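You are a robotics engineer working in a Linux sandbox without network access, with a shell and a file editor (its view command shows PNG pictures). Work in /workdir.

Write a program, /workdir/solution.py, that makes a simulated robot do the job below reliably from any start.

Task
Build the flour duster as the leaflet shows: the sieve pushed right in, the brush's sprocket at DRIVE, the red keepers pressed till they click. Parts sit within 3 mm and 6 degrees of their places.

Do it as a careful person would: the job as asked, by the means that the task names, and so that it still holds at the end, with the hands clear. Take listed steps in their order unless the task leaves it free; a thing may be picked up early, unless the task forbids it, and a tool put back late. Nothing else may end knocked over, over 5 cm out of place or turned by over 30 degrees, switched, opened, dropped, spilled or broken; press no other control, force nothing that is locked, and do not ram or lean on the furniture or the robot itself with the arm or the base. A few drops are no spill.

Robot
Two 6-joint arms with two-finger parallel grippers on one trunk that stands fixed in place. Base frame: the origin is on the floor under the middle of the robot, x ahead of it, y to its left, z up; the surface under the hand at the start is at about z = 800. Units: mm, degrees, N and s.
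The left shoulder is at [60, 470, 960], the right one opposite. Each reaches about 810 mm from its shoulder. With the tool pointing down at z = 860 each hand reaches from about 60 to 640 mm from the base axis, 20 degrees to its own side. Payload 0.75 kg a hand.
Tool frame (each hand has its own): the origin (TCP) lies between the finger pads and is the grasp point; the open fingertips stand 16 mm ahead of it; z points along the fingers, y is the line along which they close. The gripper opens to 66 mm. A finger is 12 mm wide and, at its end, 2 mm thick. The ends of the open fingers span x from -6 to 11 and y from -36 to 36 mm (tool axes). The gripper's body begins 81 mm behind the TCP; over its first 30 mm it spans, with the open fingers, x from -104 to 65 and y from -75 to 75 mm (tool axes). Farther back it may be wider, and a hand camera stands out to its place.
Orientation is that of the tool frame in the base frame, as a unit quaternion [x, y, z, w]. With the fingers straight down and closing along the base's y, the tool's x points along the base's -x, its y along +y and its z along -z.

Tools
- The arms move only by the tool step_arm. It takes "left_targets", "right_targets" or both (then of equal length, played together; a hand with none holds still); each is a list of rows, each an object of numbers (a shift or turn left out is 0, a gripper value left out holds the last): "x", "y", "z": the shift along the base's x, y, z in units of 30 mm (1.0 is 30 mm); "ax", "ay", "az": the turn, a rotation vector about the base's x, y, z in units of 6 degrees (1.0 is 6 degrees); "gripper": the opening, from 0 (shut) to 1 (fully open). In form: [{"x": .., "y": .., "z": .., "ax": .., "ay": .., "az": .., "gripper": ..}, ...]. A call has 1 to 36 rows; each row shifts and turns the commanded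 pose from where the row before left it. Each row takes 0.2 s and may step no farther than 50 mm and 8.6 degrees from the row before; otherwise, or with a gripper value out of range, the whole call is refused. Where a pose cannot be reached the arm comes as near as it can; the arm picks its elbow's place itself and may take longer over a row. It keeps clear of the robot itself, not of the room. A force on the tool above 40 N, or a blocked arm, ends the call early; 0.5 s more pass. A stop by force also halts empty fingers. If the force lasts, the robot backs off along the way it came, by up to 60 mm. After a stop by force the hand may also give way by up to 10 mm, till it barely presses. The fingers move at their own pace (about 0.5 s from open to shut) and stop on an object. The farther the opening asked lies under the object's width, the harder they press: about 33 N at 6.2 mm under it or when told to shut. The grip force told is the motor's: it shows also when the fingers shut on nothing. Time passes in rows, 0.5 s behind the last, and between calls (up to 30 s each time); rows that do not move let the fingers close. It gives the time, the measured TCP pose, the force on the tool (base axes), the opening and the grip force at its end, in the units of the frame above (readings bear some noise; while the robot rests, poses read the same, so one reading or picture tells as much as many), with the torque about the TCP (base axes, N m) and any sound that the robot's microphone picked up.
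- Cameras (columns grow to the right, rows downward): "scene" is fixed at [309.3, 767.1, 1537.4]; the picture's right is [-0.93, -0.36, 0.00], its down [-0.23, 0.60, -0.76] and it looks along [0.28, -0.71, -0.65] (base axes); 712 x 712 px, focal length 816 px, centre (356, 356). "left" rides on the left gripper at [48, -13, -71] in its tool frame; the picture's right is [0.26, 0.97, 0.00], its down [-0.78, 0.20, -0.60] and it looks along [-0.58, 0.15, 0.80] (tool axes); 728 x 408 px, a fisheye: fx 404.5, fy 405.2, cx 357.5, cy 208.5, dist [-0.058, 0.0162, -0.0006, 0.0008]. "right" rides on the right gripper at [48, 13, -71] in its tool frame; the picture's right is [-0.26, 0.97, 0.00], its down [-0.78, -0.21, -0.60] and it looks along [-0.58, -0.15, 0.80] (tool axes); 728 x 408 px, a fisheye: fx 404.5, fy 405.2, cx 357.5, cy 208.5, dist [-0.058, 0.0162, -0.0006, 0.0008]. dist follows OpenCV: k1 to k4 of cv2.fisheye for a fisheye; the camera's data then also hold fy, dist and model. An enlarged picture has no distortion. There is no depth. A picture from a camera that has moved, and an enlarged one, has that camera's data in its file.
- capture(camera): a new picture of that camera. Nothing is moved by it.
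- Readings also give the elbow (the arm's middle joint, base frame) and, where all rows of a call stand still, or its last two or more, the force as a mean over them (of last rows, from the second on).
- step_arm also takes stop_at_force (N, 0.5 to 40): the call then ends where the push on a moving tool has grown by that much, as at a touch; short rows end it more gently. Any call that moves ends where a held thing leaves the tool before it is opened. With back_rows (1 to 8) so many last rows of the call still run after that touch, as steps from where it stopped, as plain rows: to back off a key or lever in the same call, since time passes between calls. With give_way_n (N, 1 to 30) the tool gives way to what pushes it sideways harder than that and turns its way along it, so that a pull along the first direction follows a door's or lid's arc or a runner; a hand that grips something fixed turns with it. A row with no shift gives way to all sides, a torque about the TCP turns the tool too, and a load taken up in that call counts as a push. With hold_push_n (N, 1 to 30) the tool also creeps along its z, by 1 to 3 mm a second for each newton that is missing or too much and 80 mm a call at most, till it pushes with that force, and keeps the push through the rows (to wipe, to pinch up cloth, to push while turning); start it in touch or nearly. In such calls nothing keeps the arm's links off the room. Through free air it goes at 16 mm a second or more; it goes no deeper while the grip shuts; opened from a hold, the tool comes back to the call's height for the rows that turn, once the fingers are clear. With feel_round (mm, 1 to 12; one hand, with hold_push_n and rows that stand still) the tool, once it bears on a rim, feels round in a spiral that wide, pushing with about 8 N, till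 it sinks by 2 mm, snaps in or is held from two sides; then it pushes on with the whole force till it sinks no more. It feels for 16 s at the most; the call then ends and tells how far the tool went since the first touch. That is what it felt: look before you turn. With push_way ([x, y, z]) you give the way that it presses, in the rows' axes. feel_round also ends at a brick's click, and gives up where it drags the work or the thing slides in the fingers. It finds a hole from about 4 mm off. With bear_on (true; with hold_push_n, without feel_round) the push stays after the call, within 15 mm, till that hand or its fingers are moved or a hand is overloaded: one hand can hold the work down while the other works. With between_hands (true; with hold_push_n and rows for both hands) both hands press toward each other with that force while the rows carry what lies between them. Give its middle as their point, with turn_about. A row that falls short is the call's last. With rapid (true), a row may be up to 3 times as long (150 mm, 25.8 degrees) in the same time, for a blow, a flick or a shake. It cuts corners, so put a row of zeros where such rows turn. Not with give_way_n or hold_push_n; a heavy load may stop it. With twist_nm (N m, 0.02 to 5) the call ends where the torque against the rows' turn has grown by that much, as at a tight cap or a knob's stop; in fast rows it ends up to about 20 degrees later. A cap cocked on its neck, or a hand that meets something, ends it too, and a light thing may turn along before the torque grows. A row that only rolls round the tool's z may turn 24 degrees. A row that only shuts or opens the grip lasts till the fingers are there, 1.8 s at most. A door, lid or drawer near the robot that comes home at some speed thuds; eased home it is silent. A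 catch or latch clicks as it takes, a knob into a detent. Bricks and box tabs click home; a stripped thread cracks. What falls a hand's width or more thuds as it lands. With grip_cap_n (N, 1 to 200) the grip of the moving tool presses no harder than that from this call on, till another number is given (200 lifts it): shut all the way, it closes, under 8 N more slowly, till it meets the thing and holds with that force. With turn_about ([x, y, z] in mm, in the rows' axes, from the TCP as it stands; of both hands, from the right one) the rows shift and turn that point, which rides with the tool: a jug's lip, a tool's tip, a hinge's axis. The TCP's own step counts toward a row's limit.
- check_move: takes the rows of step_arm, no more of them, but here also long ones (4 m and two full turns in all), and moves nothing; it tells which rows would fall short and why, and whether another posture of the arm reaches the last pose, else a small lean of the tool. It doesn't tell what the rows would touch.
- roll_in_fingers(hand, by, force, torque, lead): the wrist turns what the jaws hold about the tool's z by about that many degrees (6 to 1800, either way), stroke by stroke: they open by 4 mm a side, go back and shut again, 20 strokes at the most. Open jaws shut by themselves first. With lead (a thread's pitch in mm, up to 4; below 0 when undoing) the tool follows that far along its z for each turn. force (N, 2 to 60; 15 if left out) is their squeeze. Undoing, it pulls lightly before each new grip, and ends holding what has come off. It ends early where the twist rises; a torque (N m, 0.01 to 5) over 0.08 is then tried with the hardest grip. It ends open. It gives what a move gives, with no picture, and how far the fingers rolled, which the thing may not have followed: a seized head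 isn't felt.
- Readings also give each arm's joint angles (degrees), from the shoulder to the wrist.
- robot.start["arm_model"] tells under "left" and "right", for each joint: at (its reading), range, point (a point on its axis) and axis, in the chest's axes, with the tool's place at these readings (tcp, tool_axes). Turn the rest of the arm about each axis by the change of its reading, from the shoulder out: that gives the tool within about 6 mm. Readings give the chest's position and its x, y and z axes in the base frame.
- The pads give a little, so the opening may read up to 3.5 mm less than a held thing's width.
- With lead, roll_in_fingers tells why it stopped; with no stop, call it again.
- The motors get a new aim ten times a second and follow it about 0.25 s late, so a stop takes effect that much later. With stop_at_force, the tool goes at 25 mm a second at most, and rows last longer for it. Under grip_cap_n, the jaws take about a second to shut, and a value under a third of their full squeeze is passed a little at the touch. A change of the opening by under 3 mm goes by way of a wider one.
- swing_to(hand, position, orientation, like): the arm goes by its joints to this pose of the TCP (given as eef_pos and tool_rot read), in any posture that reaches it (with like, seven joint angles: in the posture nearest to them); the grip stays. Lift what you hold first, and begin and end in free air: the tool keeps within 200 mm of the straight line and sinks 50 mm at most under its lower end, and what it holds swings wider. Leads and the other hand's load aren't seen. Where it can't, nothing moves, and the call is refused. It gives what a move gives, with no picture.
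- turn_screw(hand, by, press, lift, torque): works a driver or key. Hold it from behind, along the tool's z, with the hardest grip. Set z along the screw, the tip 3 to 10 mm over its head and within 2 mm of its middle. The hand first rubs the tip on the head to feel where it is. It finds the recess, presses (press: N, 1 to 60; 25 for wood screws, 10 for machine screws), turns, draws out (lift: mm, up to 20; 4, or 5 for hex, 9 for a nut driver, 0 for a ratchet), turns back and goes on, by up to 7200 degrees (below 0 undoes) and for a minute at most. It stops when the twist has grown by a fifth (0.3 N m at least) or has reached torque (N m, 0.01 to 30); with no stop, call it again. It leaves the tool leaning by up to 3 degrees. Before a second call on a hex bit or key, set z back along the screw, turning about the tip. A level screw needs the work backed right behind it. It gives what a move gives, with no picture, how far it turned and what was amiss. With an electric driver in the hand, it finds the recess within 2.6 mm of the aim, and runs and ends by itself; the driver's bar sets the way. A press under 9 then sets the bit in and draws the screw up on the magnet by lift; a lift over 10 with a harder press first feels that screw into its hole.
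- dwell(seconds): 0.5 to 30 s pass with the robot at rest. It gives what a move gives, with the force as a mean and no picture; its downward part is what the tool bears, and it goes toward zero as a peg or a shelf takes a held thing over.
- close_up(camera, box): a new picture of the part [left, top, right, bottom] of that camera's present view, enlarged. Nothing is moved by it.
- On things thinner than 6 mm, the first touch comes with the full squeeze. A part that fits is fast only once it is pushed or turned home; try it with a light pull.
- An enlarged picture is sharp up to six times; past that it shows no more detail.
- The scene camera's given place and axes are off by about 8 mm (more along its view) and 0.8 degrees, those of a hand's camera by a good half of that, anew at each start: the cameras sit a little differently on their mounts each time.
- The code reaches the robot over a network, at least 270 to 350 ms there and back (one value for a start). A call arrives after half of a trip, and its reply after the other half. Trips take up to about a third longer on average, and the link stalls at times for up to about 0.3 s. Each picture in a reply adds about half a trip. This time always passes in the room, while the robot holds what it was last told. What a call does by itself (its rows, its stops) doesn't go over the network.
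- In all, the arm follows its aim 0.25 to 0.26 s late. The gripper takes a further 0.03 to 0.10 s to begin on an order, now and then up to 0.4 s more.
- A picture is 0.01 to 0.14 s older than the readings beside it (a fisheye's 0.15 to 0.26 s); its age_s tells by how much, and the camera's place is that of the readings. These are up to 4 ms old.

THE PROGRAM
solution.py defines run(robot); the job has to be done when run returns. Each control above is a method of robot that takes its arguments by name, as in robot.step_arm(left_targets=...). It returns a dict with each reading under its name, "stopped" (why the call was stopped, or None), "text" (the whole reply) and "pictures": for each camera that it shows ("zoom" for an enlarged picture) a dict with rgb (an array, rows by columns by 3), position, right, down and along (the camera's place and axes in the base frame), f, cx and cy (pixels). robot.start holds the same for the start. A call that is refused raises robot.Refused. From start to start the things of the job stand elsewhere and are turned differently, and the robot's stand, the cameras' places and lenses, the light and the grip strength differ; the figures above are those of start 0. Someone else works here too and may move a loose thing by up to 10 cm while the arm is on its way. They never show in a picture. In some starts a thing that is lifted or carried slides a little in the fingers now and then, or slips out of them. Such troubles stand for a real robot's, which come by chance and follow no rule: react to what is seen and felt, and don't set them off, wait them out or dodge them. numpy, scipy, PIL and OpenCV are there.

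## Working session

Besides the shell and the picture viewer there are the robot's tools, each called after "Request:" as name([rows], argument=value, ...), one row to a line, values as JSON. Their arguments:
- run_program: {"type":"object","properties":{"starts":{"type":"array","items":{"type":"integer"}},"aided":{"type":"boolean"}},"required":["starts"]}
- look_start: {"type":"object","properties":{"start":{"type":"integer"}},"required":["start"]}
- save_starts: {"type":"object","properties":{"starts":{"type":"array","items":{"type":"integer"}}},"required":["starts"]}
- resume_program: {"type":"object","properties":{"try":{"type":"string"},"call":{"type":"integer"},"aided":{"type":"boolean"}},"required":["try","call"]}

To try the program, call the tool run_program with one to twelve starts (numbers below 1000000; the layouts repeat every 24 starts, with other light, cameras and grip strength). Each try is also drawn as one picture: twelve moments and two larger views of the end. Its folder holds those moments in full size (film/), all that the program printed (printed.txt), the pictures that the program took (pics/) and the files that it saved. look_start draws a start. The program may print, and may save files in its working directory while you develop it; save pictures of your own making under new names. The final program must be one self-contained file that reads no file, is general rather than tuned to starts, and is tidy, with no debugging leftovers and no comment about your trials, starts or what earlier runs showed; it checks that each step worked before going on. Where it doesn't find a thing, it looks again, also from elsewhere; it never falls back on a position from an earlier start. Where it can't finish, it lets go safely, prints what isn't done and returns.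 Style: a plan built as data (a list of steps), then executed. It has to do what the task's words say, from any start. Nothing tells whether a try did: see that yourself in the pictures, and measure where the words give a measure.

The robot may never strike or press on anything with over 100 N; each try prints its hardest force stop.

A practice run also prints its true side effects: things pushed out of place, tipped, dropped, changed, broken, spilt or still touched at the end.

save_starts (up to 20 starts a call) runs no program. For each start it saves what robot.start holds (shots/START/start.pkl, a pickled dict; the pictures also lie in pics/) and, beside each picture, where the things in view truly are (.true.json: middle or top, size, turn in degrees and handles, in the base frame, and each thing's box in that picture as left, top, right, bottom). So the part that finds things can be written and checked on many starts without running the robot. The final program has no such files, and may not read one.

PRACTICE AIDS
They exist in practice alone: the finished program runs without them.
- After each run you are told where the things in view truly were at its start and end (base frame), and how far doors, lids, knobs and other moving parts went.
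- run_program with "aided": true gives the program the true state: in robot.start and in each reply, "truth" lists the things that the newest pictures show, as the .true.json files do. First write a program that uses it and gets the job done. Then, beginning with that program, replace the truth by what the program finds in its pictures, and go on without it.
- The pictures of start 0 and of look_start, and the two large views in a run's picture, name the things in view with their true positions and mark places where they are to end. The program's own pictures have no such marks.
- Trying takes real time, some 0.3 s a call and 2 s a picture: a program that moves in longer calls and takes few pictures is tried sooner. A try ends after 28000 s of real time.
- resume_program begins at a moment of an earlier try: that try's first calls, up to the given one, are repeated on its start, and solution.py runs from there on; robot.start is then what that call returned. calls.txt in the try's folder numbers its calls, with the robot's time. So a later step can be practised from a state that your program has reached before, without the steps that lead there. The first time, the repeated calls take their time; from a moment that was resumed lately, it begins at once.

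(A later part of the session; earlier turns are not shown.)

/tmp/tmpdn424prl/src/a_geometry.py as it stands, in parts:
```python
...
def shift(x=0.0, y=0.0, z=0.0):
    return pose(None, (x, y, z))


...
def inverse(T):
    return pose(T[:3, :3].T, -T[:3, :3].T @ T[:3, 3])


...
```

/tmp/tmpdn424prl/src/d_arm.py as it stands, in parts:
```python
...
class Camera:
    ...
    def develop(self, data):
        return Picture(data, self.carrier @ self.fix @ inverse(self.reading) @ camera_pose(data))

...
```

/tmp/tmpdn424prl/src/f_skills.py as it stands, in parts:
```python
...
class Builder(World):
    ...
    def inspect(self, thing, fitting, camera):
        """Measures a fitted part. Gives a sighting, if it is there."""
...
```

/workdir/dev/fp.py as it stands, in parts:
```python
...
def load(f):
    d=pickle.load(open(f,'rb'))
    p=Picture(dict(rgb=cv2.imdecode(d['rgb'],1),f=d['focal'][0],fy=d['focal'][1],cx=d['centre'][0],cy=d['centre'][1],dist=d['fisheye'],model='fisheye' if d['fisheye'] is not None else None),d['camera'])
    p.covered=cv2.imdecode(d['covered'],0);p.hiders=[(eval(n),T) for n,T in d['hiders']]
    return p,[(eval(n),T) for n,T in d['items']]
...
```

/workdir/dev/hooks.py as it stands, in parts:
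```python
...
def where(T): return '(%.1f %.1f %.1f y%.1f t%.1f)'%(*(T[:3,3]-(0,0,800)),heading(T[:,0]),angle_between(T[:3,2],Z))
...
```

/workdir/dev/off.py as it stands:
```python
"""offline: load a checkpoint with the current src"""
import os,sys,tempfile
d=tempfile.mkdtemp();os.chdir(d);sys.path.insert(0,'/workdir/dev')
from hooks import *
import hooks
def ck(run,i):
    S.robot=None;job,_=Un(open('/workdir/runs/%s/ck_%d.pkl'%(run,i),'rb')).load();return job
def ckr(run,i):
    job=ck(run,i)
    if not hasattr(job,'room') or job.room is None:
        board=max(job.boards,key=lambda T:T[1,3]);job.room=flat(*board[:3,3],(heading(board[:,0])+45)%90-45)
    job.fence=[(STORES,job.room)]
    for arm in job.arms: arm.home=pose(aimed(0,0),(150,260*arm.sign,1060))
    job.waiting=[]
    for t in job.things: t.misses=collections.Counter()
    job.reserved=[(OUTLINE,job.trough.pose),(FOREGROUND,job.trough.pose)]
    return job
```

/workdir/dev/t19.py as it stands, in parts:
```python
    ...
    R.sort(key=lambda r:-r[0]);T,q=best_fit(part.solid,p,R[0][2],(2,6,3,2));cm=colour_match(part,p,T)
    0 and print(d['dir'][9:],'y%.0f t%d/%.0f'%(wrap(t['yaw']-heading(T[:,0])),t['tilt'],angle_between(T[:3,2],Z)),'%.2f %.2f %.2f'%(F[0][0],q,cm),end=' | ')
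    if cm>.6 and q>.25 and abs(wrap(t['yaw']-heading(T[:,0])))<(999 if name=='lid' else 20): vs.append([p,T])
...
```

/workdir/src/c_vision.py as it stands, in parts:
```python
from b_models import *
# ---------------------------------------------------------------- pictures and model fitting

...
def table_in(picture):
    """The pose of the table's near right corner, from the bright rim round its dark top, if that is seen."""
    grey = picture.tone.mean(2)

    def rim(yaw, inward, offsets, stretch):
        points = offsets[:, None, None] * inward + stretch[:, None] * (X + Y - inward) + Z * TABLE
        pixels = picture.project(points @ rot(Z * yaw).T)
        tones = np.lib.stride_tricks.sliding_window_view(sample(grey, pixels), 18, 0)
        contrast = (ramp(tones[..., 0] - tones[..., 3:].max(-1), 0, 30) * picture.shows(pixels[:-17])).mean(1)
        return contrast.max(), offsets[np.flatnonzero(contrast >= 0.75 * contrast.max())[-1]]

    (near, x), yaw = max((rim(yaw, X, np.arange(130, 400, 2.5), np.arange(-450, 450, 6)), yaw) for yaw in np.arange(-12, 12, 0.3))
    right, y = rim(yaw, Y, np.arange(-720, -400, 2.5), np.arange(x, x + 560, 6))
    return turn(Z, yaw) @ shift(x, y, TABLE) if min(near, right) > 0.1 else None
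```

```bash
cd /workdir/dev; cat > t32.py <<'EOF'
from off import *
import c_vision,inspect,json
src=inspect.getsource(c_vision.table_in).replace("if min(near, right) > 0.1 else None",", near, right");exec(src)
for f in sorted(glob.glob('/workdir/runs/02[578]*/ck_4.pkl'),key=lambda f:int(f.split('start')[1].split('/')[0])):
    run=f.split('/')[-2];s=int(run.split('start')[1]);job=ck(run,4)
    st=pickle.load(open('/workdir/shots/%d/start.pkl'%s,'rb'));p=job.scene.develop(st['pictures']['scene'])
    T,a,b=table_in(p);bs=job.boards
    tr={t['name']:t for f in glob.glob('/workdir/shots/%d/pics/*.true.json'%s) for t in (lambda j:j if isinstance(j,list) else j['things'])(json.load(open(f)))}
    print(run,where(T),'%.2f %.2f'%(a,b),[where(shift(z=800)@inverse(T)@B) for B in sorted(bs,key=lambda B:-B[1,3])[:1]],[(tr[k]['centre'][:2],tr[k]['size']) for k in ('kitchen timer','steel tool box') if k in tr])
EOF
python t32.py
```

```text
028_start0 (261.7 -583.5 0.0 y0.9 t0.0) 0.76 0.52 ['(391.6 856.1 0.0 y0.6 t0.0)'] []
025_start0 (259.2 -586.0 0.0 y0.9 t0.0) 0.76 0.52 ['(394.2 858.0 0.0 y0.6 t0.0)'] []
025_start1 (244.4 -537.6 0.0 y-0.6 t0.0) 0.71 0.63 ['(386.5 859.6 0.0 y0.6 t0.0)'] []
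027_start1 (252.5 -540.0 0.0 y0.0 t0.0) 0.71 0.64 ['(386.2 858.6 0.0 y-0.0 t0.0)'] []
028_start2 (253.2 -544.9 0.0 y0.6 t0.0) 0.67 0.14 ['(397.9 861.5 0.0 y-0.6 t0.0)'] []
025_start3 (252.5 -537.5 0.0 y0.0 t0.0) 0.62 0.57 ['(376.3 892.5 0.0 y3.0 t0.0)'] []
025_start4 (240.8 -640.1 0.0 y-0.6 t0.0) 0.82 0.93 ['(388.2 857.8 0.0 y0.6 t0.0)'] [([540.0, 500.0], [62.0, 62.0, 34.0]), ([575.0, 844.0], [287.0, 160.0, 170.0])]
028_start5 (235.9 -632.5 0.0 y-0.6 t0.0) 0.77 0.83 ['(390.7 902.7 0.0 y2.1 t0.0)'] [([575.0, 844.0], [287.0, 160.0, 170.0])]
025_start5 (242.5 -635.0 0.0 y0.0 t0.0) 0.77 0.84 ['(394.0 902.7 0.0 y1.5 t0.0)'] [([575.0, 844.0], [287.0, 160.0, 170.0])]
028_start6 (250.0 -482.5 0.0 y0.0 t0.0) 0.74 0.52 ['(341.2 888.1 0.0 y21.0 t0.0)'] []
028_start7 (235.9 -635.0 0.0 y-0.6 t0.0) 0.59 0.85 ['(390.4 855.4 0.0 y0.6 t0.0)'] []
025_start7 (235.9 -635.0 0.0 y-0.6 t0.0) 0.59 0.84 ['(387.8 856.6 0.0 y2.1 t0.0)'] []
028_start8 (247.5 -537.5 0.0 y0.0 t0.0) 0.96 0.85 ['(361.6 868.4 0.0 y3.0 t0.0)'] [([540.0, 600.0], [62.0, 62.0, 34.0]), ([575.0, 944.0], [287.0, 160.0, 170.0])]
028_start9 (242.4 -487.6 0.0 y-0.6 t0.0) 0.73 0.54 ['(384.6 857.7 0.0 y0.6 t0.0)'] []
025_start10 (252.5 -532.5 0.0 y0.0 t0.0) 0.85 0.72 ['(379.4 898.1 0.0 y7.5 t0.0)'] []
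028_start10 (255.3 -533.7 0.0 y0.3 t0.0) 0.85 0.73 ['(380.6 897.4 0.0 y7.2 t0.0)'] []
028_start11 (244.3 -542.6 0.0 y-0.6 t0.0) 0.73 0.51 ['(377.5 871.8 0.0 y5.1 t0.0)'] []
025_start11 (244.0 -543.9 0.0 y-0.9 t0.0) 0.73 0.50 ['(374.6 870.1 0.0 y5.4 t0.0)'] []
028_start15 (245.8 -640.1 0.0 y-0.6 t0.0) 0.55 0.64 ['(387.3 853.7 0.0 y89.1 t0.0)'] []
025_start15 (252.5 -645.0 0.0 y0.0 t0.0) 0.54 0.64 ['(386.1 853.5 0.0 y88.5 t0.0)'] []
028_start16 (302.7 -491.9 0.0 y0.6 t0.0) 0.56 0.64 ['(397.6 868.1 0.0 y87.9 t0.0)'] []
025_start16 (297.6 -488.4 0.0 y0.3 t0.0) 0.56 0.64 ['(397.3 866.9 0.0 y88.2 t0.0)'] []
025_start19 (250.0 -635.0 0.0 y0.0 t0.0) 0.81 0.85 ['(393.6 860.0 0.0 y1.5 t0.0)'] [([540.0, 500.0], [62.0, 62.0, 34.0])]
027_start22 (297.5 -487.5 0.0 y0.0 t0.0) 0.68 0.92 ['(393.6 855.2 0.0 y-0.0 t0.0)'] []
025_start22 (295.0 -486.6 0.0 y-0.3 t0.0) 0.67 0.92 ['(390.7 856.8 0.0 y0.3 t0.0)'] []
```

```bash
cd /workdir && ls && wc -l src/*.py dev/*.py | tail -60 && cat dev/stub.sh && cat solution.py
```

```text
dev
mont.py
ov.py
pics
runs
shots
solution.py
src
start0
v
   210 src/a_geometry.py
   125 src/b_models.py
   330 src/c_vision.py
   238 src/d_arm.py
   334 src/e_world.py
   676 src/f_skills.py
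    50 src/g_main.py
   109 dev/base.py
   122 dev/cad.py
    25 dev/data.py
     4 dev/ed.py
    15 dev/fp.py
   141 dev/hooks.py
    18 dev/mj.py
    13 dev/mv.py
    42 dev/nu.py
    17 dev/off.py
    14 dev/parts.py
    25 dev/shapes.py
     9 dev/t1.py
    11 dev/t10.py
    25 dev/t11.py
    19 dev/t12.py
     9 dev/t13.py
    13 dev/t14.py
    12 dev/t15.py
    19 dev/t16.py
    15 dev/t17.py
     7 dev/t18.py
    18 dev/t19.py
    26 dev/t2.py
    41 dev/t20.py
    31 dev/t21.py
     8 dev/t22.py
    14 dev/t23.py
    19 dev/t24.py
    14 dev/t25.py
    13 dev/t26.py
    20 dev/t27.py
    21 dev/t28.py
    21 dev/t29.py
    12 dev/t3.py
    25 dev/t30.py
    16 dev/t31.py
     9 dev/t32.py
    14 dev/t4.py
     9 dev/t5.py
     4 dev/t6.py
    21 dev/t7.py
    14 dev/t8.py
     9 dev/t9.py
    21 dev/util.py
    18 dev/why.py
    40 dev/x1.py
    20 dev/x2.py
  3125 total
#!/bin/bash
# usage: stub.sh 'args to hooks.main'
cat > /workdir/solution.py <<EOT
import sys
sys.path.insert(0,'/workdir/dev')
import hooks
def run(robot): hooks.main(robot,$1)
EOT
import sys
sys.path.insert(0,'/workdir/dev')
import hooks
def run(robot): hooks.main(robot,quiet=True)
```

```bash
cd /workdir && cat src/a_geometry.py src/b_models.py
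```

```text
import collections
import contextlib
import itertools
import re

import cv2
import numpy as np
from scipy.optimize import least_squares
from scipy.spatial import ConvexHull
from scipy.spatial.transform import Rotation

# ---------------------------------------------------------------- geometry

X, Y, Z = np.eye(3)
TABLE = 800.0


def rot(vector):
    return cv2.Rodrigues(np.radians(np.asarray(vector, float)))[0]


def rotvec(matrix):
    return Rotation.from_matrix(matrix[:3, :3]).as_rotvec(degrees=True)


def pose(rotation=None, place=(0, 0, 0)):
    T = np.eye(4)
    if rotation is not None:
        T[:3, :3] = rotation
    T[:3, 3] = place
    return T


def shift(x=0.0, y=0.0, z=0.0):
    return pose(None, (x, y, z))


def turn(axis, angle):
    return pose(rot(axis * angle))


def flat(x, y, z, yaw):
    return pose(rot(Z * yaw), (x, y, z))


def levelled(T):
    return flat(T[0, 3], T[1, 3], TABLE, heading(T[:, 0]))


def inverse(T):
    return pose(T[:3, :3].T, -T[:3, :3].T @ T[:3, 3])


def apply(T, points):
    return np.asarray(points, float) @ T[:3, :3].T + T[:3, 3]


def nudge(T, step):
    """T moved by a shift and a rotation vector given in its own axes."""
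    return T @ pose(rot(step[3:]), step[:3])


def gap(A, B):
    """Distance (mm) and angle (degrees) between two poses."""
    return norm(A[:3, 3] - B[:3, 3]), norm(rotvec(A[:3, :3].T @ B[:3, :3]))


def blend(A, B, t):
    return pose(A[:3, :3] @ rot(t * rotvec(A[:3, :3].T @ B[:3, :3])), (1 - t) * A[:3, 3] + t * B[:3, 3])


def norm(vector):
    return float(np.linalg.norm(vector))


def unit(vectors):
    vectors = np.asarray(vectors, float)
    return vectors / (np.linalg.norm(vectors, axis=-1, keepdims=True) + 1e-12)


def angle_between(a, b):
    return float(np.degrees(np.arccos(np.clip(unit(a) @ unit(b), -1, 1))))


def heading(vector):
    return float(np.degrees(np.arctan2(vector[1], vector[0])))


def first(entry):
    return entry[0]


def wrap(angle):
    return (angle + 180) % 360 - 180


# ---------------------------------------------------------------- solids


def box(x0, x1, y0, y1, z0, z1):
    return np.array(list(itertools.product((x0, x1), (y0, y1), (z0, z1))), float)


def bevelled(bevel, *limits):
    corners = box(*limits)
    inward = np.sign(corners.mean(0) - corners) * bevel
    return np.vstack([corners + inward * (1 - axis) for axis in np.eye(3)])


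def prism(axis, start, end, outline):
    """A convex outline in the other two axes, drawn out along one axis."""
    return np.array([np.insert(np.array(p, float), axis, at) for at in (start, end) for p in outline])


def rod(x0, x1, radius, sides=20):
    angles = np.arange(sides) * 2 * np.pi / sides
    return prism(0, x0, x1, radius * np.stack([np.cos(angles), np.sin(angles)], 1))


def mirrored(pieces, *axes):
    for axis in axes:
        pieces = pieces + [p * (1 - 2 * axis) for p in pieces]
    return pieces


class Solid:
    """A union of convex pieces, with points sampled along its edges."""

    def __init__(self, pieces, colours=None, step=2.0):
        self.pieces = pieces
        self.colours = colours if isinstance(colours, list) else [colours] * len(pieces)
        self.corners = np.vstack(pieces)
        self.low, self.high = self.corners.min(0), self.corners.max(0)
        self.middle = (self.low + self.high) / 2
        self.radius = np.linalg.norm(self.corners - self.middle, axis=1).max()
        faces, samples, first = [], [], 0
        for index, piece in enumerate(pieces):
            planes = ConvexHull(piece).equations
            planes = planes[np.unique(planes.round(4) + 0.0, axis=0, return_index=True)[1]]
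            faces.append(planes)
            on = np.abs(piece @ planes[:, :3].T + planes[:, 3]) < 1e-4
            for i, j in itertools.combinations(range(len(piece)), 2):
                shared = np.flatnonzero(on[i] & on[j])
                if len(shared) > 1:
                    count = norm(piece[i] - piece[j]) / step
                    count = int(min(count, 8 + count / 2) + (0.618 * (i + j)) % 1)
                    samples += [(first + i, first + j, index, (k + 0.5) / count, *planes[shared[:2], :3].ravel())
                                for k in range(count)]
            first += len(piece)
        most = max(map(len, faces))
        self.planes = np.array([np.vstack([f] + [f[:1]] * (most - len(f))) for f in faces])
        samples = np.array(samples)
        a, b = self.corners[samples[:, 0].astype(int)], self.corners[samples[:, 1].astype(int)]
        points, along = a + (b - a) * samples[:, 3:4], unit(b - a)
        side = unit(np.cross(along, (0.31, 0.53, 0.79)))
        filled = np.mean([self.depth(points + 0.1 * (side * np.cos(w) + np.cross(along, side) * np.sin(w))) > -1e-6
                          for w in np.arange(36) * np.pi / 18], 0)
        self.sharp = (samples[:, 4:7] * samples[:, 7:10]).sum(1) < 0.9
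        self.samples, self.points, self.along = samples, points, along
        self.only(lambda _: np.where(self.sharp, np.abs(filled - 0.5) > 0.04, True) & (filled < 0.9))
        self.skin = np.vstack([self.corners, self.points[::max(1, int(2.5 / step))]])

    def only(self, test):
        """Keeps the edge points that pass the test."""
        keep = test(self.points)
        self.samples, self.points, self.along, self.sharp = (
            values[keep] for values in (self.samples, self.points, self.along, self.sharp))
        self.normals = self.samples[:, 4:].reshape(-1, 2, 3)
        self.owner = self.samples[:, 2].astype(int)
        return self

    def depth(self, points):
        """How deep points lie in the solid; below zero outside."""
        return -(np.tensordot(points, self.planes[..., :3], (1, 2)) + self.planes[..., 3]).max(2).min(1)

    def hides(self, points, eye, grown=-0.05):
        start = np.tensordot(points, self.planes[..., :3], (1, 2)) + self.planes[..., 3] - grown
        rate = self.planes[..., :3] @ eye + self.planes[..., 3] - grown - start
        at = -start / np.where(np.abs(rate) < 1e-9, 1e-9, rate)
        enter, leave = np.where(rate < 0, at, 0).max(2), np.where(rate >= 0, at, 1).min(2)
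        return (np.maximum(enter, 0) < np.minimum(leave, 1)).any(1)

    def edges_seen(self, eye, most, among=True):
        """The numbers of so many edge points, at the most, that are seen from a place."""
        facing = np.einsum('nfj,nj->nf', self.normals, eye - self.points) > 0
        seen = thinned(np.flatnonzero(np.where(self.sharp, facing.any(1), facing[:, 0] != facing[:, 1]) & among), most)
        return seen[~self.hides(self.points[seen], eye)]


def thinned(values, most):
    return values[np.linspace(0, len(values) - 1, min(most, len(values))).astype(int)]


def clearance(these, those, enough=20.0):
    """The least gap between two lists of (solid, pose), as far as it is under enough."""
    least = enough
    for one, other in itertools.product(these, those):
        if norm(apply(one[1], one[0].middle) - apply(other[1], other[0].middle)) < one[0].radius + other[0].radius + least:
            for (solid, T), (skin, S) in ((one, other), (other, one)):
                points = apply(inverse(T) @ S, skin.skin)
                points = points[((points > solid.low - least) & (points < solid.high + least)).all(1)]
                if len(points):
                    least = min(least, -solid.depth(points).max())
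                if least < -2:
                    return least
    return least


def corners_of(solids):
    return np.vstack([apply(T, solid.corners) for solid, T in solids])
from a_geometry import *
# ---------------------------------------------------------------- the hand and the parts

Grip = collections.namedtuple('Grip', 'pose width opening cost')
PAD, TIP = np.array([2.2, 0, 11]), np.array([2.2, 0, 16])
WIDE = 66.0

WEDGE = np.vstack([box(-2.83, 7.2, 0, 1.53, 16, 16), box(-20.1, 16.06, 4.99, 22.94, -30, -30)])[::2]
KNUCKLE = np.vstack([WEDGE[4:], box(-31, 25, 6, 26, -76, -53)])
FINGERS = [Solid([WEDGE * (1, side, 1), KNUCKLE * (1, side, 1)], step=3) for side in (1, -1)]
PALM = Solid([box(-104, 65, -75, 75, -200, -81), box(-35, 35, -75, 75, -81, -76), box(32, 60, -32, 32, -81, -68)], step=12)
FOREARM = Solid([box(-50, 50, -50, 50, -300, 50)], step=15)
FINGER_EDGES = Solid(mirrored([WEDGE + (0, WIDE / 2, 0)], Y), step=1).only(lambda points: points[:, 2] > -24)
BOARD = Solid([box(-131, 131, -131, 131, 0, 8)], step=8)
BOARD_WITH_RESTS = Solid([box(-131, 131, -131, 131, 0, 36)], step=8)
STORES = Solid([box(-30, 300, 228, 500, 0, 260), box(-135, -30, 250, 340, 0, 75)], step=30)


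def hand_at(T, opening):
    return [(FINGERS[0], T @ shift(y=opening / 2)), (FINGERS[1], T @ shift(y=-opening / 2)), (PALM, T)]


def grips(places, closing, width, tilts, cost=0.0, down=-Z, spare=16):
    """Tool poses in a part's frame: the pads at a place, tilted about the line along which they close."""
    found = []
    for place, y, tilt in itertools.product(places, (closing, -closing), tilts):
        z = rot(closing * tilt) @ down
        R = np.array([np.cross(y, z), y, z]).T
        found.append(Grip(pose(R, place - R @ PAD), width, min(width + spare, WIDE), cost))
    return found


def turns(rests, step, upto=360):
    return [rot(Z * yaw) @ R for R in rests for yaw in np.arange(0, upto, step)]


class Part:
    """A kind of part: its shape and look, how it can lie and how it can be gripped."""

    def __init__(self, pieces, colours, area, rotations, grips, step=2.0, twins=(), lookalikes=(), rests=(), round_=False):
        self.solid = Solid(pieces, colours, step)
        self.colour = next((c for c in self.solid.colours if c), None)
        self.coloured = {colour: [p for p, c in zip(pieces, self.solid.colours) if c == colour]
                         for colour in self.solid.colours if colour}
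        self.area, self.rotations, self.grips, self.round = area, rotations, grips, round_
        self.twins = [np.eye(4), *twins]
        self.lookalikes = [pose(R, self.solid.middle - R @ self.solid.middle) for R in lookalikes]
        self.rests = [np.eye(3), *rests]

    def tidy(self, T):
        """The same pose without the roll that a round part does not show."""
        if not self.round:
            return T
        side = unit(np.cross(Z, T[:3, 0]))
        return pose(np.array([T[:3, 0], side, np.cross(T[:3, 0], side)]).T, T[:3, 3])


def slider(top):
    """The flanges and core that bearings and keepers share, chamfered at the foot."""
    flange = prism(1, -16, 16, [(7.6, 0), (5.7, 0), (4.4, 1.3), (4.4, top), (7.6, top)])
    core = prism(0, -4.4, 4.4, [(side * y, z) for side in (1, -1) for y, z in ((10.3, 0), (11.6, 1.3), (11.6, top))])
    return mirrored([flange], X) + [core]


UPRIGHT, HALF_TURN = np.eye(3), turn(Z, 180)
LYING = [rot(Y * 90), rot(X * 90)]
ANY_WAY = (turns([UPRIGHT, rot(X * 180)] + [rot(axis * 20) for axis in (X, -X, Y, -Y)], 15, 180) + turns(LYING, 15))
ALL_ROUND = np.arange(-180, 180, 7.5)
ASLANT = [tilt for tilt in ALL_ROUND if 29 < abs(tilt) % 180 < 151]
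FROM_ABOVE = np.arange(-52.5, 53, 7.5)

TROUGH = Part(
    mirrored([box(90, 98, 12, 31, 42.3, 88)], X, Y)
    + mirrored([box(88, 120, -60, 60, 5, 10), box(90, 98, -31, 31, 10, 42.3), box(85, 90, -28, 28, 27.4, 29.8),
                box(85, 90, -28, 28, 33.2, 34.8), prism(2, 24.7, 36.2, [(90, -31), (98, -31), (98, -52), (94, -52)])], X)
    + [box(-90, 90, 28, 31, 22.7, 88), box(-90, 90, -31, -28, 37, 88),
       prism(0, -90, 90, [(-28, 27), (-28, 29.8), (-37, 29.8), (-52.5, 26.3), (-52, 23.5)])],
    None, 0, turns([UPRIGHT], 6),
    grips([(x, 0, 79) for x in (-40, 0, 40)], Y, 62, FROM_ABOVE)
    + grips([(x, y, 79) for x in (-35, 0, 35) for y in (-29.5, 29.5)], Y, 3, FROM_ABOVE, 2, spare=20)
    + grips([(x, y, 79) for x in (-66, 66) for y in (-29.5, 29.5)], Y, 3, FROM_ABOVE, 3, spare=20)
    + grips([(x, y, 79) for x in (-94, 94) for y in (-20, 20)], X, 8, FROM_ABOVE, 4),
    lookalikes=[rot(Z * 180)])

SIEVE = Part(
    [prism(2, 0.5, 3.2, [(side * x, y) for side in (1, -1) for x, y in ((89, -7.3), (89, 47.5), (86, 51.3))]),
     box(-85.8, 85.8, -10.3, -7.3, 0.5, 11.9), box(-15.8, 15.8, -51.2, -10.3, 1.1, 12.6)],
    [None, None, 'blue'], 1600, turns([UPRIGHT], 7.5),
    grips([(0, y, 9) for y in (-38, -28)], X, 32, FROM_ABOVE)
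    + grips([(x, -8.8, 12) for x in (-72, -45, 45, 72)], Y, 3, FROM_ABOVE, 8, spare=14))

BEARING = Part(
    slider(10) + mirrored([box(4.4, 7.6, 6.46, 16, 10, 18.2)], X, Y)
    + mirrored([prism(0, -4.4, 4.4, [(4.33, 10), (11.6, 10), (11.6, 18.2), (6.33, 18.2), (4.33, 15.5)])], Y),
    'white', 550, ANY_WAY,
    grips([(0, 0, 7.5)], X, 15.2, ALL_ROUND) + grips([(0, 0, 9.3)], X, 15.2, ALL_ROUND, 1)
    + grips([(0, 0, 9.3)], Y, 32, ASLANT, 2) + grips([(-7, 0, 9.3), (7, 0, 9.3)], Y, 32, ASLANT, 7)
    + grips([(0, 0, 15)], X, 15.2, FROM_ABOVE, 7) + grips([(0, 0, 15)], Y, 32, FROM_ABOVE, 7),
    1.0, [HALF_TURN], [rot(X * 180), rot(Y * 180)], LYING)

KEEPER = Part(
    slider(27), 'red', 900, ANY_WAY,
    grips([(0, 0, 22.5)], X, 15.2, FROM_ABOVE) + grips([(0, 0, 13.5)], X, 15.2, ALL_ROUND, 1)
    + grips([(0, 0, 13.5)], Y, 32, ASLANT, 2) + grips([(-7, 0, 13.5), (7, 0, 13.5)], Y, 32, ASLANT, 7)
    + grips([(0, 0, 19)], Y, 32, FROM_ABOVE, 7),
    1.0, [HALF_TURN], [rot(X * 180), rot(X * 90), rot(X * -90)], LYING)

SMALL = (BEARING, KEEPER)

BRUSH = Part(
    [rod(-70, 70, 20.6), rod(-84.1, 84.1, 7), rod(-106.8, 116.2, 4), rod(107.5, 111, 17)],
    ['tan', None, None, 'gold'], 5700, turns([UPRIGHT], 7.5),
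    [grip for roll in (0, -20, 20, -40, 40)
     for grip in grips([(0, 0, 0)], rot(X * roll) @ Y, 41.2, FROM_ABOVE, abs(roll) / 10, rot(X * roll) @ -Z, 20)],
    lookalikes=[rot(Z * 180)], round_=True)

SPROCKET_GRIPS = grips([(109.3, 0, 1)], Y, 34, FROM_ABOVE, spare=14)

LID = Part(
    [box(-99, 99, -32, 32, 8, 11), bevelled(1.5, -27, 27, -6.8, 6.8, 10, 32),
     np.vstack([box(-85.6, 85.6, -27.4, 27.4, 2.4, 8), box(-83.2, 83.2, -25, 25, 0, 0)[::2]])],
    'blue', 10000, turns([UPRIGHT], 7.5, 180),
    grips([(0, 0, 22)], Y, 13.6, FROM_ABOVE, spare=20) + grips([(x, 0, 22) for x in (-16, 16)], Y, 13.6, FROM_ABOVE, 2)
    + grips([(0, 0, 22)], X, 54, FROM_ABOVE, 2),
    twins=[HALF_TURN])
```

```bash
cd /workdir && cat src/c_vision.py
```

```text
from b_models import *
# ---------------------------------------------------------------- pictures and model fitting


def ramp(value, low, high):
    return np.clip((value - low) / (high - low), 0, 1)


class Picture:
    """A picture with its lens, its camera's pose and what stands in front of it."""

    def __init__(self, data, camera):
        self.rgb, self.camera = np.asarray(data['rgb']), camera
        self.focal = np.array([data['f'], data.get('fy', data['f'])], float)
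        self.centre = np.array([data['cx'], data['cy']], float)
        self.fisheye = data['dist'] if data.get('model') == 'fisheye' else None
        self.size = np.array(self.rgb.shape[1::-1])
        self.tone = cv2.GaussianBlur(np.sqrt(self.rgb.astype(np.float32) + 10) * 16, (0, 0), 0.8)
        self.covered = np.zeros(self.rgb.shape[:2], np.uint8)
        self.masks, self.hiders = {}, []

    def bent(self, angle):
        return angle * np.polyval([*self.fisheye[::-1], 1], angle * angle)

    def pixels(self, points):
        """Where points given in the camera's axes appear."""
        if self.fisheye is None:
            scale = 1 / np.maximum(points[..., 2:], 1e-3)
        else:
            aside = np.linalg.norm(points[..., :2], axis=-1, keepdims=True) + 1e-9
            scale = self.bent(np.arctan2(aside, points[..., 2:])) / aside
        return self.centre + self.focal * points[..., :2] * scale

    def project(self, points):
        return self.pixels(apply(inverse(self.camera), points))

    def rays(self, pixels):
        """The directions of pixels in the base frame."""
        flat_on = (np.asarray(pixels, float) - self.centre) / self.focal
        if self.fisheye is not None:
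            aside = np.linalg.norm(flat_on, axis=-1, keepdims=True) + 1e-9
            angles = np.linspace(0, 1.5, 150)
            flat_on = flat_on / aside * np.tan(np.interp(aside, self.bent(angles), angles))
        return unit(np.concatenate([flat_on, np.ones_like(flat_on[..., :1])], -1)) @ self.camera[:3, :3].T

    def on_plane(self, pixels, height):
        rays, eye = self.rays(pixels), self.camera[:3, 3]
        return eye + rays * (height - eye[2]) / np.minimum(rays[..., 2:], -1e-3)

    def shows(self, pixels, border=3):
        inside = ((pixels > border) & (pixels < self.size - border)).all(-1)
        at = np.clip(pixels, 0, self.size - 1).astype(int)
        return inside & (self.covered[at[..., 1], at[..., 0]] == 0)

    def scale(self, place):
        """Pixels to the millimetre at a place."""
        return self.focal[0] / max(apply(inverse(self.camera), place)[2] if self.fisheye is None
                                   else norm(place - self.camera[:3, 3]), 20)

    def paint(self, canvas, pieces, T, shrink=1.0, origin=0):
        seen = inverse(self.camera) @ T
        for piece in pieces:
            points = apply(seen, piece)
            if points[:, 2].min() > 1:
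                outline = np.clip((self.pixels(points) * shrink - origin - 0.5) * 8, -1e5, 1e5).astype(np.int32)
                cv2.fillConvexPoly(canvas, cv2.convexHull(outline), 1, shift=3)
        return canvas

    def cover(self, pieces, T, border=4):
        """Marks the part of the picture that these pieces hide."""
        area = self.paint(np.zeros_like(self.covered), pieces, T)
        self.covered |= cv2.dilate(area, np.ones((2 * border + 1,) * 2, np.uint8))

    def mask(self, colour):
        """How much each pixel looks like the colour, from 0 to 1."""
        if colour not in self.masks:
            r, g, b = cv2.split(cv2.GaussianBlur(self.rgb.astype(np.float32), (0, 0), 0.8) + 12)
            low, high = np.minimum(np.minimum(r, g), b), np.maximum(np.maximum(r, g), b)
            full_blue = b + 2 * np.maximum(b - 245, 0)
            self.masks[colour] = {
                'red': lambda: ramp(r / np.maximum(g, b), 1.3, 1.7) * ramp(r, 60, 85),
                'blue': lambda: ramp(full_blue / r, 1.35, 1.7) * ramp(full_blue / g, 1.15, 1.35) * ramp(b, 45, 70),
                'tan': lambda: np.maximum(ramp(np.minimum(r, g), 250, 260), ramp(r / b, 1.15, 1.3) * ramp(r / g, 0.88, 0.96)
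                                          * ramp(g / b, 1.05, 1.15) * ramp(r, 60, 90)),
                'gold': lambda: ramp(r / b, 1.6, 2.1) * ramp(g / b, 1.3, 1.6) * ramp(r / g, 0.95, 1.05),
                'green': lambda: ramp(g / r, 1.25, 1.5) * ramp(g / b, 1.03, 1.15) * ramp(b / r, 0.85, 1.0) * ramp(g, 45, 65),
                'white': lambda: ramp(low / high, 0.62, 0.78) * ramp(low, 75, 125),
            }[colour]().astype(np.float32)
        return self.masks[colour]


def sample(image, pixels):
    at = (pixels - 0.5).astype(np.float32)
    return cv2.remap(image, at[..., 0], at[..., 1], cv2.INTER_LINEAR, borderMode=cv2.BORDER_REPLICATE)


def outline(solid, picture, T, most):
    """The solid's edge points that the picture shows: their numbers, pixels and normals."""
    eye, seen = picture.camera[:3, 3], inverse(picture.camera) @ T
    points = apply(seen, solid.points)
    within = (points[:, 2] > 10) & picture.shows(picture.pixels(points))
    index = thinned(solid.edges_seen(apply(inverse(T), eye), 2 * most, within), most)
    for other, place in picture.hiders:
        index = index[~other.hides(apply(inverse(place) @ T, solid.points[index]), apply(inverse(place), eye), 0.3)]
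    pixels = picture.pixels(apply(seen, solid.points[index]))
    along = unit(picture.pixels(apply(seen, solid.points[index] + 0.1 * solid.along[index])) - pixels)
    return index, pixels, along[:, ::-1] * (-1, 1)


def edges_near(solid, picture, index, pixels, normals, reach, keep=5):
    """For each edge point, the offsets and strengths of the picture's edges along its normal."""
    steps = np.arange(-int(reach) - 2, int(reach) + 3)
    line = pixels[:, None] + normals[:, None] * steps[:, None]
    along = normals[:, None, ::-1] * (-1, 1)
    tones = np.array([sample(picture.tone, line + aside * along) for aside in (-3, -1, 1, 3)])
    slopes = (tones[:, :, 2:] - tones[:, :, :-2]) / 3.5
    mean = slopes.mean(0)
    slope = np.sqrt(np.einsum('nsc,nsc->ns', mean, mean))
    uneven = np.sqrt(np.einsum('ansc,ansc->ns', slopes - mean, slopes - mean) / 4)
    before, here, after = slope[:, :-2], slope[:, 1:-1], slope[:, 2:]
    strength = np.where((here > before) & (here >= after), np.maximum(here - uneven[:, 1:-1] - 0.4, 0), 0)
    strength = strength / (strength + np.float32(3)) * picture.shows(line[:, 2:-2], 0)
    for colour in set(solid.colours) - {None}:
        rows = np.array([c == colour for c in solid.colours])[solid.owner[index]]
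        if rows.any():
            like = sample(picture.mask(colour), line[rows])
            strength[rows] *= 0.1 + 0.9 * np.maximum(like[:, :-4], like[:, 4:])
    offset = steps[2:-2] + 0.5 * (before - after) / np.minimum(before - 2 * here + after, -1e-6)
    best = np.argsort(-strength, 1)[:, :keep]
    return np.take_along_axis(np.clip(offset, -reach - 1, reach + 1), best, 1), np.take_along_axis(strength, best, 1)


def fit(solid, picture, T, doubt, about, tries=24, seed=0):
    """Lays the solid's edges on the picture's. T is right within doubt: three shifts along the axes
    of about and three turns round them. Gives the pose and how well the edges match."""
    doubt, chance, moved = np.array(doubt, float), np.random.default_rng(seed), np.zeros(6)
    held = inverse(about) @ T
    for share in (1, 0.5, 0.2, 0, 0):
        index, pixels, normals = outline(solid, picture, T, 300 if share else 600)
        if len(index) < 15:
            return T, 0.0
        J = np.stack([((picture.project(apply(nudge(about, moved + step) @ held, solid.points[index])) - pixels) * normals).sum(1)
                      for step in np.eye(6) * 0.01], 1) * 100
        fine = max(0.7, 0.22 * picture.scale(apply(T, solid.middle)))
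        spread = share * np.sqrt(np.mean((J * doubt) ** 2) * 6)
        offset, strength = edges_near(solid, picture, index, pixels, normals, min(2 * spread + 4 * fine, 70))
        steps = chance.normal(size=(tries if share else 1, 6)) * doubt * share * 0.8
        steps[0] = 0
        for width in np.geomspace(max(spread / 3, 1.5 * fine), max(spread / 12, fine), 9 if share else 4):
            miss = (offset - (steps @ J.T)[..., None]).astype(np.float32) / np.float32(width)
            match = strength * np.exp(-0.5 * np.minimum(miss * miss, 60))
            belief = match / (match.sum(2, keepdims=True) + 0.15) * (40 / len(index) / width ** 2)
            normal = (J.T * belief.sum(2)[:, None]) @ J + np.diag(doubt ** -2.0)
            pull = (belief * offset).sum(2) @ J - moved / doubt ** 2
            steps = np.linalg.solve(normal, pull[..., None])[..., 0]
        scores = match.max(2).mean(1) - 0.002 * (((steps + moved) / doubt) ** 2).sum(1)
        moved = moved + steps[scores.argmax()]
        T = nudge(about, moved) @ held
    return T, float(scores.max())


def best_of(fits):
    return max(fits, key=lambda found: found[1])


def close_fit(solid, picture, T, doubt, about):
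    return best_of(fit(solid, picture, T, doubt, about, 36, seed) for seed in range(3))


def free_fit(solid, picture, T, doubt, rounds=4):
    """Fits again from the best pose so far till the match grows no better. doubt: mm across
    and along the view, degrees round the axes across it and round the view."""
    score = -1.0
    for seed in range(rounds):
        middle = apply(T, solid.middle)
        ray = unit(middle - picture.camera[:3, 3])
        across = unit(np.cross(picture.camera[:3, 1], ray))
        about = pose(np.array([across, np.cross(ray, across), ray]).T, middle)
        other, match = fit(solid, picture, T, np.array(doubt)[[0, 0, 1, 2, 2, 3]], about, 36 if seed else 24, seed)
        gain = match - score
        if gain > 0:
            T, score = other, match
        if gain < 0.01:
            break
    return T, score


def search(part, picture, place, span, rotations):
    """Slides the part, in each of these rotations, over the picture within span of a place.
    Gives (score, pose) for each rotation, best first."""
    solid, eye = part.solid, picture.camera[:3, 3]
    shrink = min(1.0, 30 / solid.radius / picture.scale(place))
    slide = int(span * picture.scale(place) * shrink) + 1
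    half = 48 + slide
    origin = picture.project(place) * shrink - half

    def window(image, border):
        blurred = cv2.GaussianBlur(image, (0, 0), 0.45 / shrink)
        return cv2.warpAffine(blurred, np.c_[np.eye(2) * shrink, shrink / 2 - 0.5 - origin], (2 * half,) * 2,
                              borderMode=border)

    free = window((picture.covered == 0).astype(np.float32), cv2.BORDER_CONSTANT)
    tone = window(picture.tone, cv2.BORDER_REPLICATE)
    dx, dy = cv2.Sobel(tone, -1, 1, 0) / 8, cv2.Sobel(tone, -1, 0, 1) / 8
    slopes = np.array([np.linalg.norm(dx * np.cos(a) + dy * np.sin(a), axis=2) for a in np.arange(8) * np.pi / 8])
    maps = [cv2.GaussianBlur(np.maximum(s - 0.8 * t, 0) / (s + 8) * free, (0, 0), 0.8)
            for s, t in zip(slopes, np.roll(slopes, 4, 0))]
    maps = np.lib.stride_tricks.sliding_window_view(np.array(maps, np.float32), (2 * slide + 1,) * 2, (1, 2))
    if part.colour:
        colour = (window(picture.mask(part.colour), cv2.BORDER_REPLICATE) - 0.5) * free
    found = []
    for R in rotations:
        T = pose(R, place - R @ solid.middle)
        index = solid.edges_seen(apply(inverse(T), eye), 150)
        points = apply(T, solid.points[index])
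        pixels = picture.project(points)
        along = picture.project(points + solid.along[index] @ R.T) - pixels
        way = np.round(np.arctan2(along[:, 1], along[:, 0]) / np.pi * 8 + 4).astype(int) % 8
        at = np.clip(pixels * shrink - origin - slide, 0, 95).astype(int)
        scores = maps[way, at[:, 1], at[:, 0]].mean(0)
        if part.colour:
            area = picture.paint(np.zeros((96, 96), np.uint8), part.coloured[part.colour], T, shrink, origin + slide)
            ring = cv2.dilate(area, np.ones((7, 7), np.uint8)) - area
            kernel = (area / max(area.sum(), 1) - ring / max(ring.sum(), 1)).astype(np.float32)
            scores = scores + 0.6 * cv2.matchTemplate(colour, kernel, cv2.TM_CCORR)
        row, column = np.unravel_index(scores.argmax(), scores.shape)
        middle = picture.on_plane(picture.project(place) + (np.array([column, row]) - slide) / shrink, place[2])
        found.append((float(scores.max()), pose(R, middle - R @ solid.middle)))
    return sorted(found, key=lambda f: -f[0])


def colour_match(part, picture, T, name):
    """One of the part's colours within its outline less that just outside, from -1 to 1."""
    shrink = min(1.0, 60 / part.solid.radius / picture.scale(T[:3, 3]))
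    size = tuple((picture.size * shrink).astype(int))
    area = picture.paint(np.zeros(size[::-1], np.uint8), part.coloured[name], T, shrink)
    ring = cv2.dilate(area, np.ones((9, 9), np.uint8)) - area
    free = cv2.resize(picture.covered, size, interpolation=cv2.INTER_NEAREST) == 0
    colour = cv2.resize(picture.mask(name), size, interpolation=cv2.INTER_AREA)
    inside, outside = colour[(area > 0) & free], colour[(ring > 0) & free]
    return float(inside.mean() - outside.mean()) if len(inside) > 0.2 * area.sum() and len(outside) else 0.0


def rating(part, picture, T, edges):
    """How well the picture bears out a pose; a part that is really there gets about 1.5 to 2."""
    if part.colour is None:
        return edges / 0.29
    return edges / 0.6 + sum(colour_match(part, picture, T, name) * (1.05 if name == part.colour else 0.5)
                             for name in part.coloured)


def track(part, picture, T, doubt, rounds=3):
    """The rating and pose of a part that is known to be near T."""
    T, edges = free_fit(part.solid, picture, T, doubt, rounds)
    return rating(part, picture, T, edges), T


def recognise(part, picture, place, span):
    """The rating and pose of a part that lies within span of a place, whichever way round."""
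    small = part.solid.radius < 50
    rough, fine = ((1.5, 8, 7, 7), (1, 4, 4, 4)) if small else ((4, 14, 4, 4), (2, 6, 2, 2))
    guesses = search(part, picture, place, span, part.rotations)[:6 if small else 3]
    best = max((track(part, picture, T, rough, 1) for _, T in guesses), key=first)
    best = track(part, picture, best[1], fine)
    for _ in range(2):
        rivals = [track(part, picture, best[1] @ other, fine, 2) for other in part.lookalikes]
        best, last = max([best] + rivals, key=lambda found: found[0] + 0.06 * found[1][2, 2]), best
        if best is last:
            break
    return best


def blobs(part, picture):
    """Places on the table where the picture shows about as much of the part's colour as the part has."""
    mask = picture.mask(part.colour) * (picture.covered == 0)
    if part.colour == 'white':
        grey = cv2.GaussianBlur(picture.rgb.min(2), (0, 0), 0.8)
        mask = mask * (cv2.morphologyEx(grey, cv2.MORPH_TOPHAT, np.ones((41, 41), np.uint8)) > 45)
    mask = cv2.morphologyEx((mask > 0.4).astype(np.uint8), cv2.MORPH_CLOSE, np.ones((3, 3), np.uint8))
    _, _, stats, middles = cv2.connectedComponentsWithStats(mask)
    found = []
    for area, middle in zip(stats[1:, cv2.CC_STAT_AREA], middles[1:]):
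        place = picture.on_plane(middle + 0.5, TABLE + 20)
        odd = abs(np.log(area / picture.scale(place) ** 2 / part.area))
        if odd < 1.3 and 200 < place[0] < 830 and abs(place[1]) < 620:
            found.append((odd, place))
    return [place for _, place in sorted(found, key=first)]


def boards_in(picture):
    """The poses of the green boards."""
    mask = cv2.morphologyEx((picture.mask('green') > 0.5).astype(np.uint8), cv2.MORPH_OPEN, np.ones((3, 3), np.uint8))
    points = picture.on_plane(np.argwhere(mask)[:, ::-1] + 0.5, TABLE + 5)[:, :2]
    points = points[(points[:, 0] > 350) & (points[:, 0] < 900) & (np.abs(points[:, 1]) < 600)]
    found = []
    while len(points) > 2000:
        best = (0,)
        for yaw in np.arange(0, 90, 1.5):
            R = rot(Z * yaw)[:2, :2]
            turned = points @ R
            origin = turned.min(0) - 140
            cells = ((turned - origin) / 3).astype(int)
            counts = np.zeros(cells.max(0) + 48, np.float32)
            np.add.at(counts, tuple(cells.T), 1)
            inside = sum(cv2.boxFilter(counts, -1, (side, side), normalize=False) for side in (83, 87, 91))
            at = np.unravel_index(inside.argmax(), inside.shape)
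            best = max(best, (inside[at], yaw, *(R @ (origin + 3 * np.array(at) + 1.5))))
        T = flat(best[2], best[3], TABLE, best[1])
        taken = np.abs((points - T[:2, 3]) @ T[:2, :2]).max(1) < 150
        if taken.sum() / picture.scale(T[:3, 3]) ** 2 < 10000:
            break
        found.append(T)
        points = points[~taken]
    return found


def table_in(picture):
    """The pose of the table's near right corner, from the bright rim round its dark top, if that is seen."""
    grey = picture.tone.mean(2)

    def rim(yaw, inward, offsets, stretch):
        points = offsets[:, None, None] * inward + stretch[:, None] * (X + Y - inward) + Z * TABLE
        pixels = picture.project(points @ rot(Z * yaw).T)
        tones = np.lib.stride_tricks.sliding_window_view(sample(grey, pixels), 18, 0)
        contrast = (ramp(tones[..., 0] - tones[..., 3:].max(-1), 0, 30) * picture.shows(pixels[:-17])).mean(1)
        return contrast.max(), offsets[np.flatnonzero(contrast >= 0.75 * contrast.max())[-1]]

    (near, x), yaw = max((rim(yaw, X, np.arange(130, 400, 2.5), np.arange(-450, 450, 6)), yaw) for yaw in np.arange(-12, 12, 0.3))
    right, y = rim(yaw, Y, np.arange(-720, -400, 2.5), np.arange(x, x + 560, 6))
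    return turn(Z, yaw) @ shift(x, y, TABLE) if min(near, right) > 0.1 else None
```

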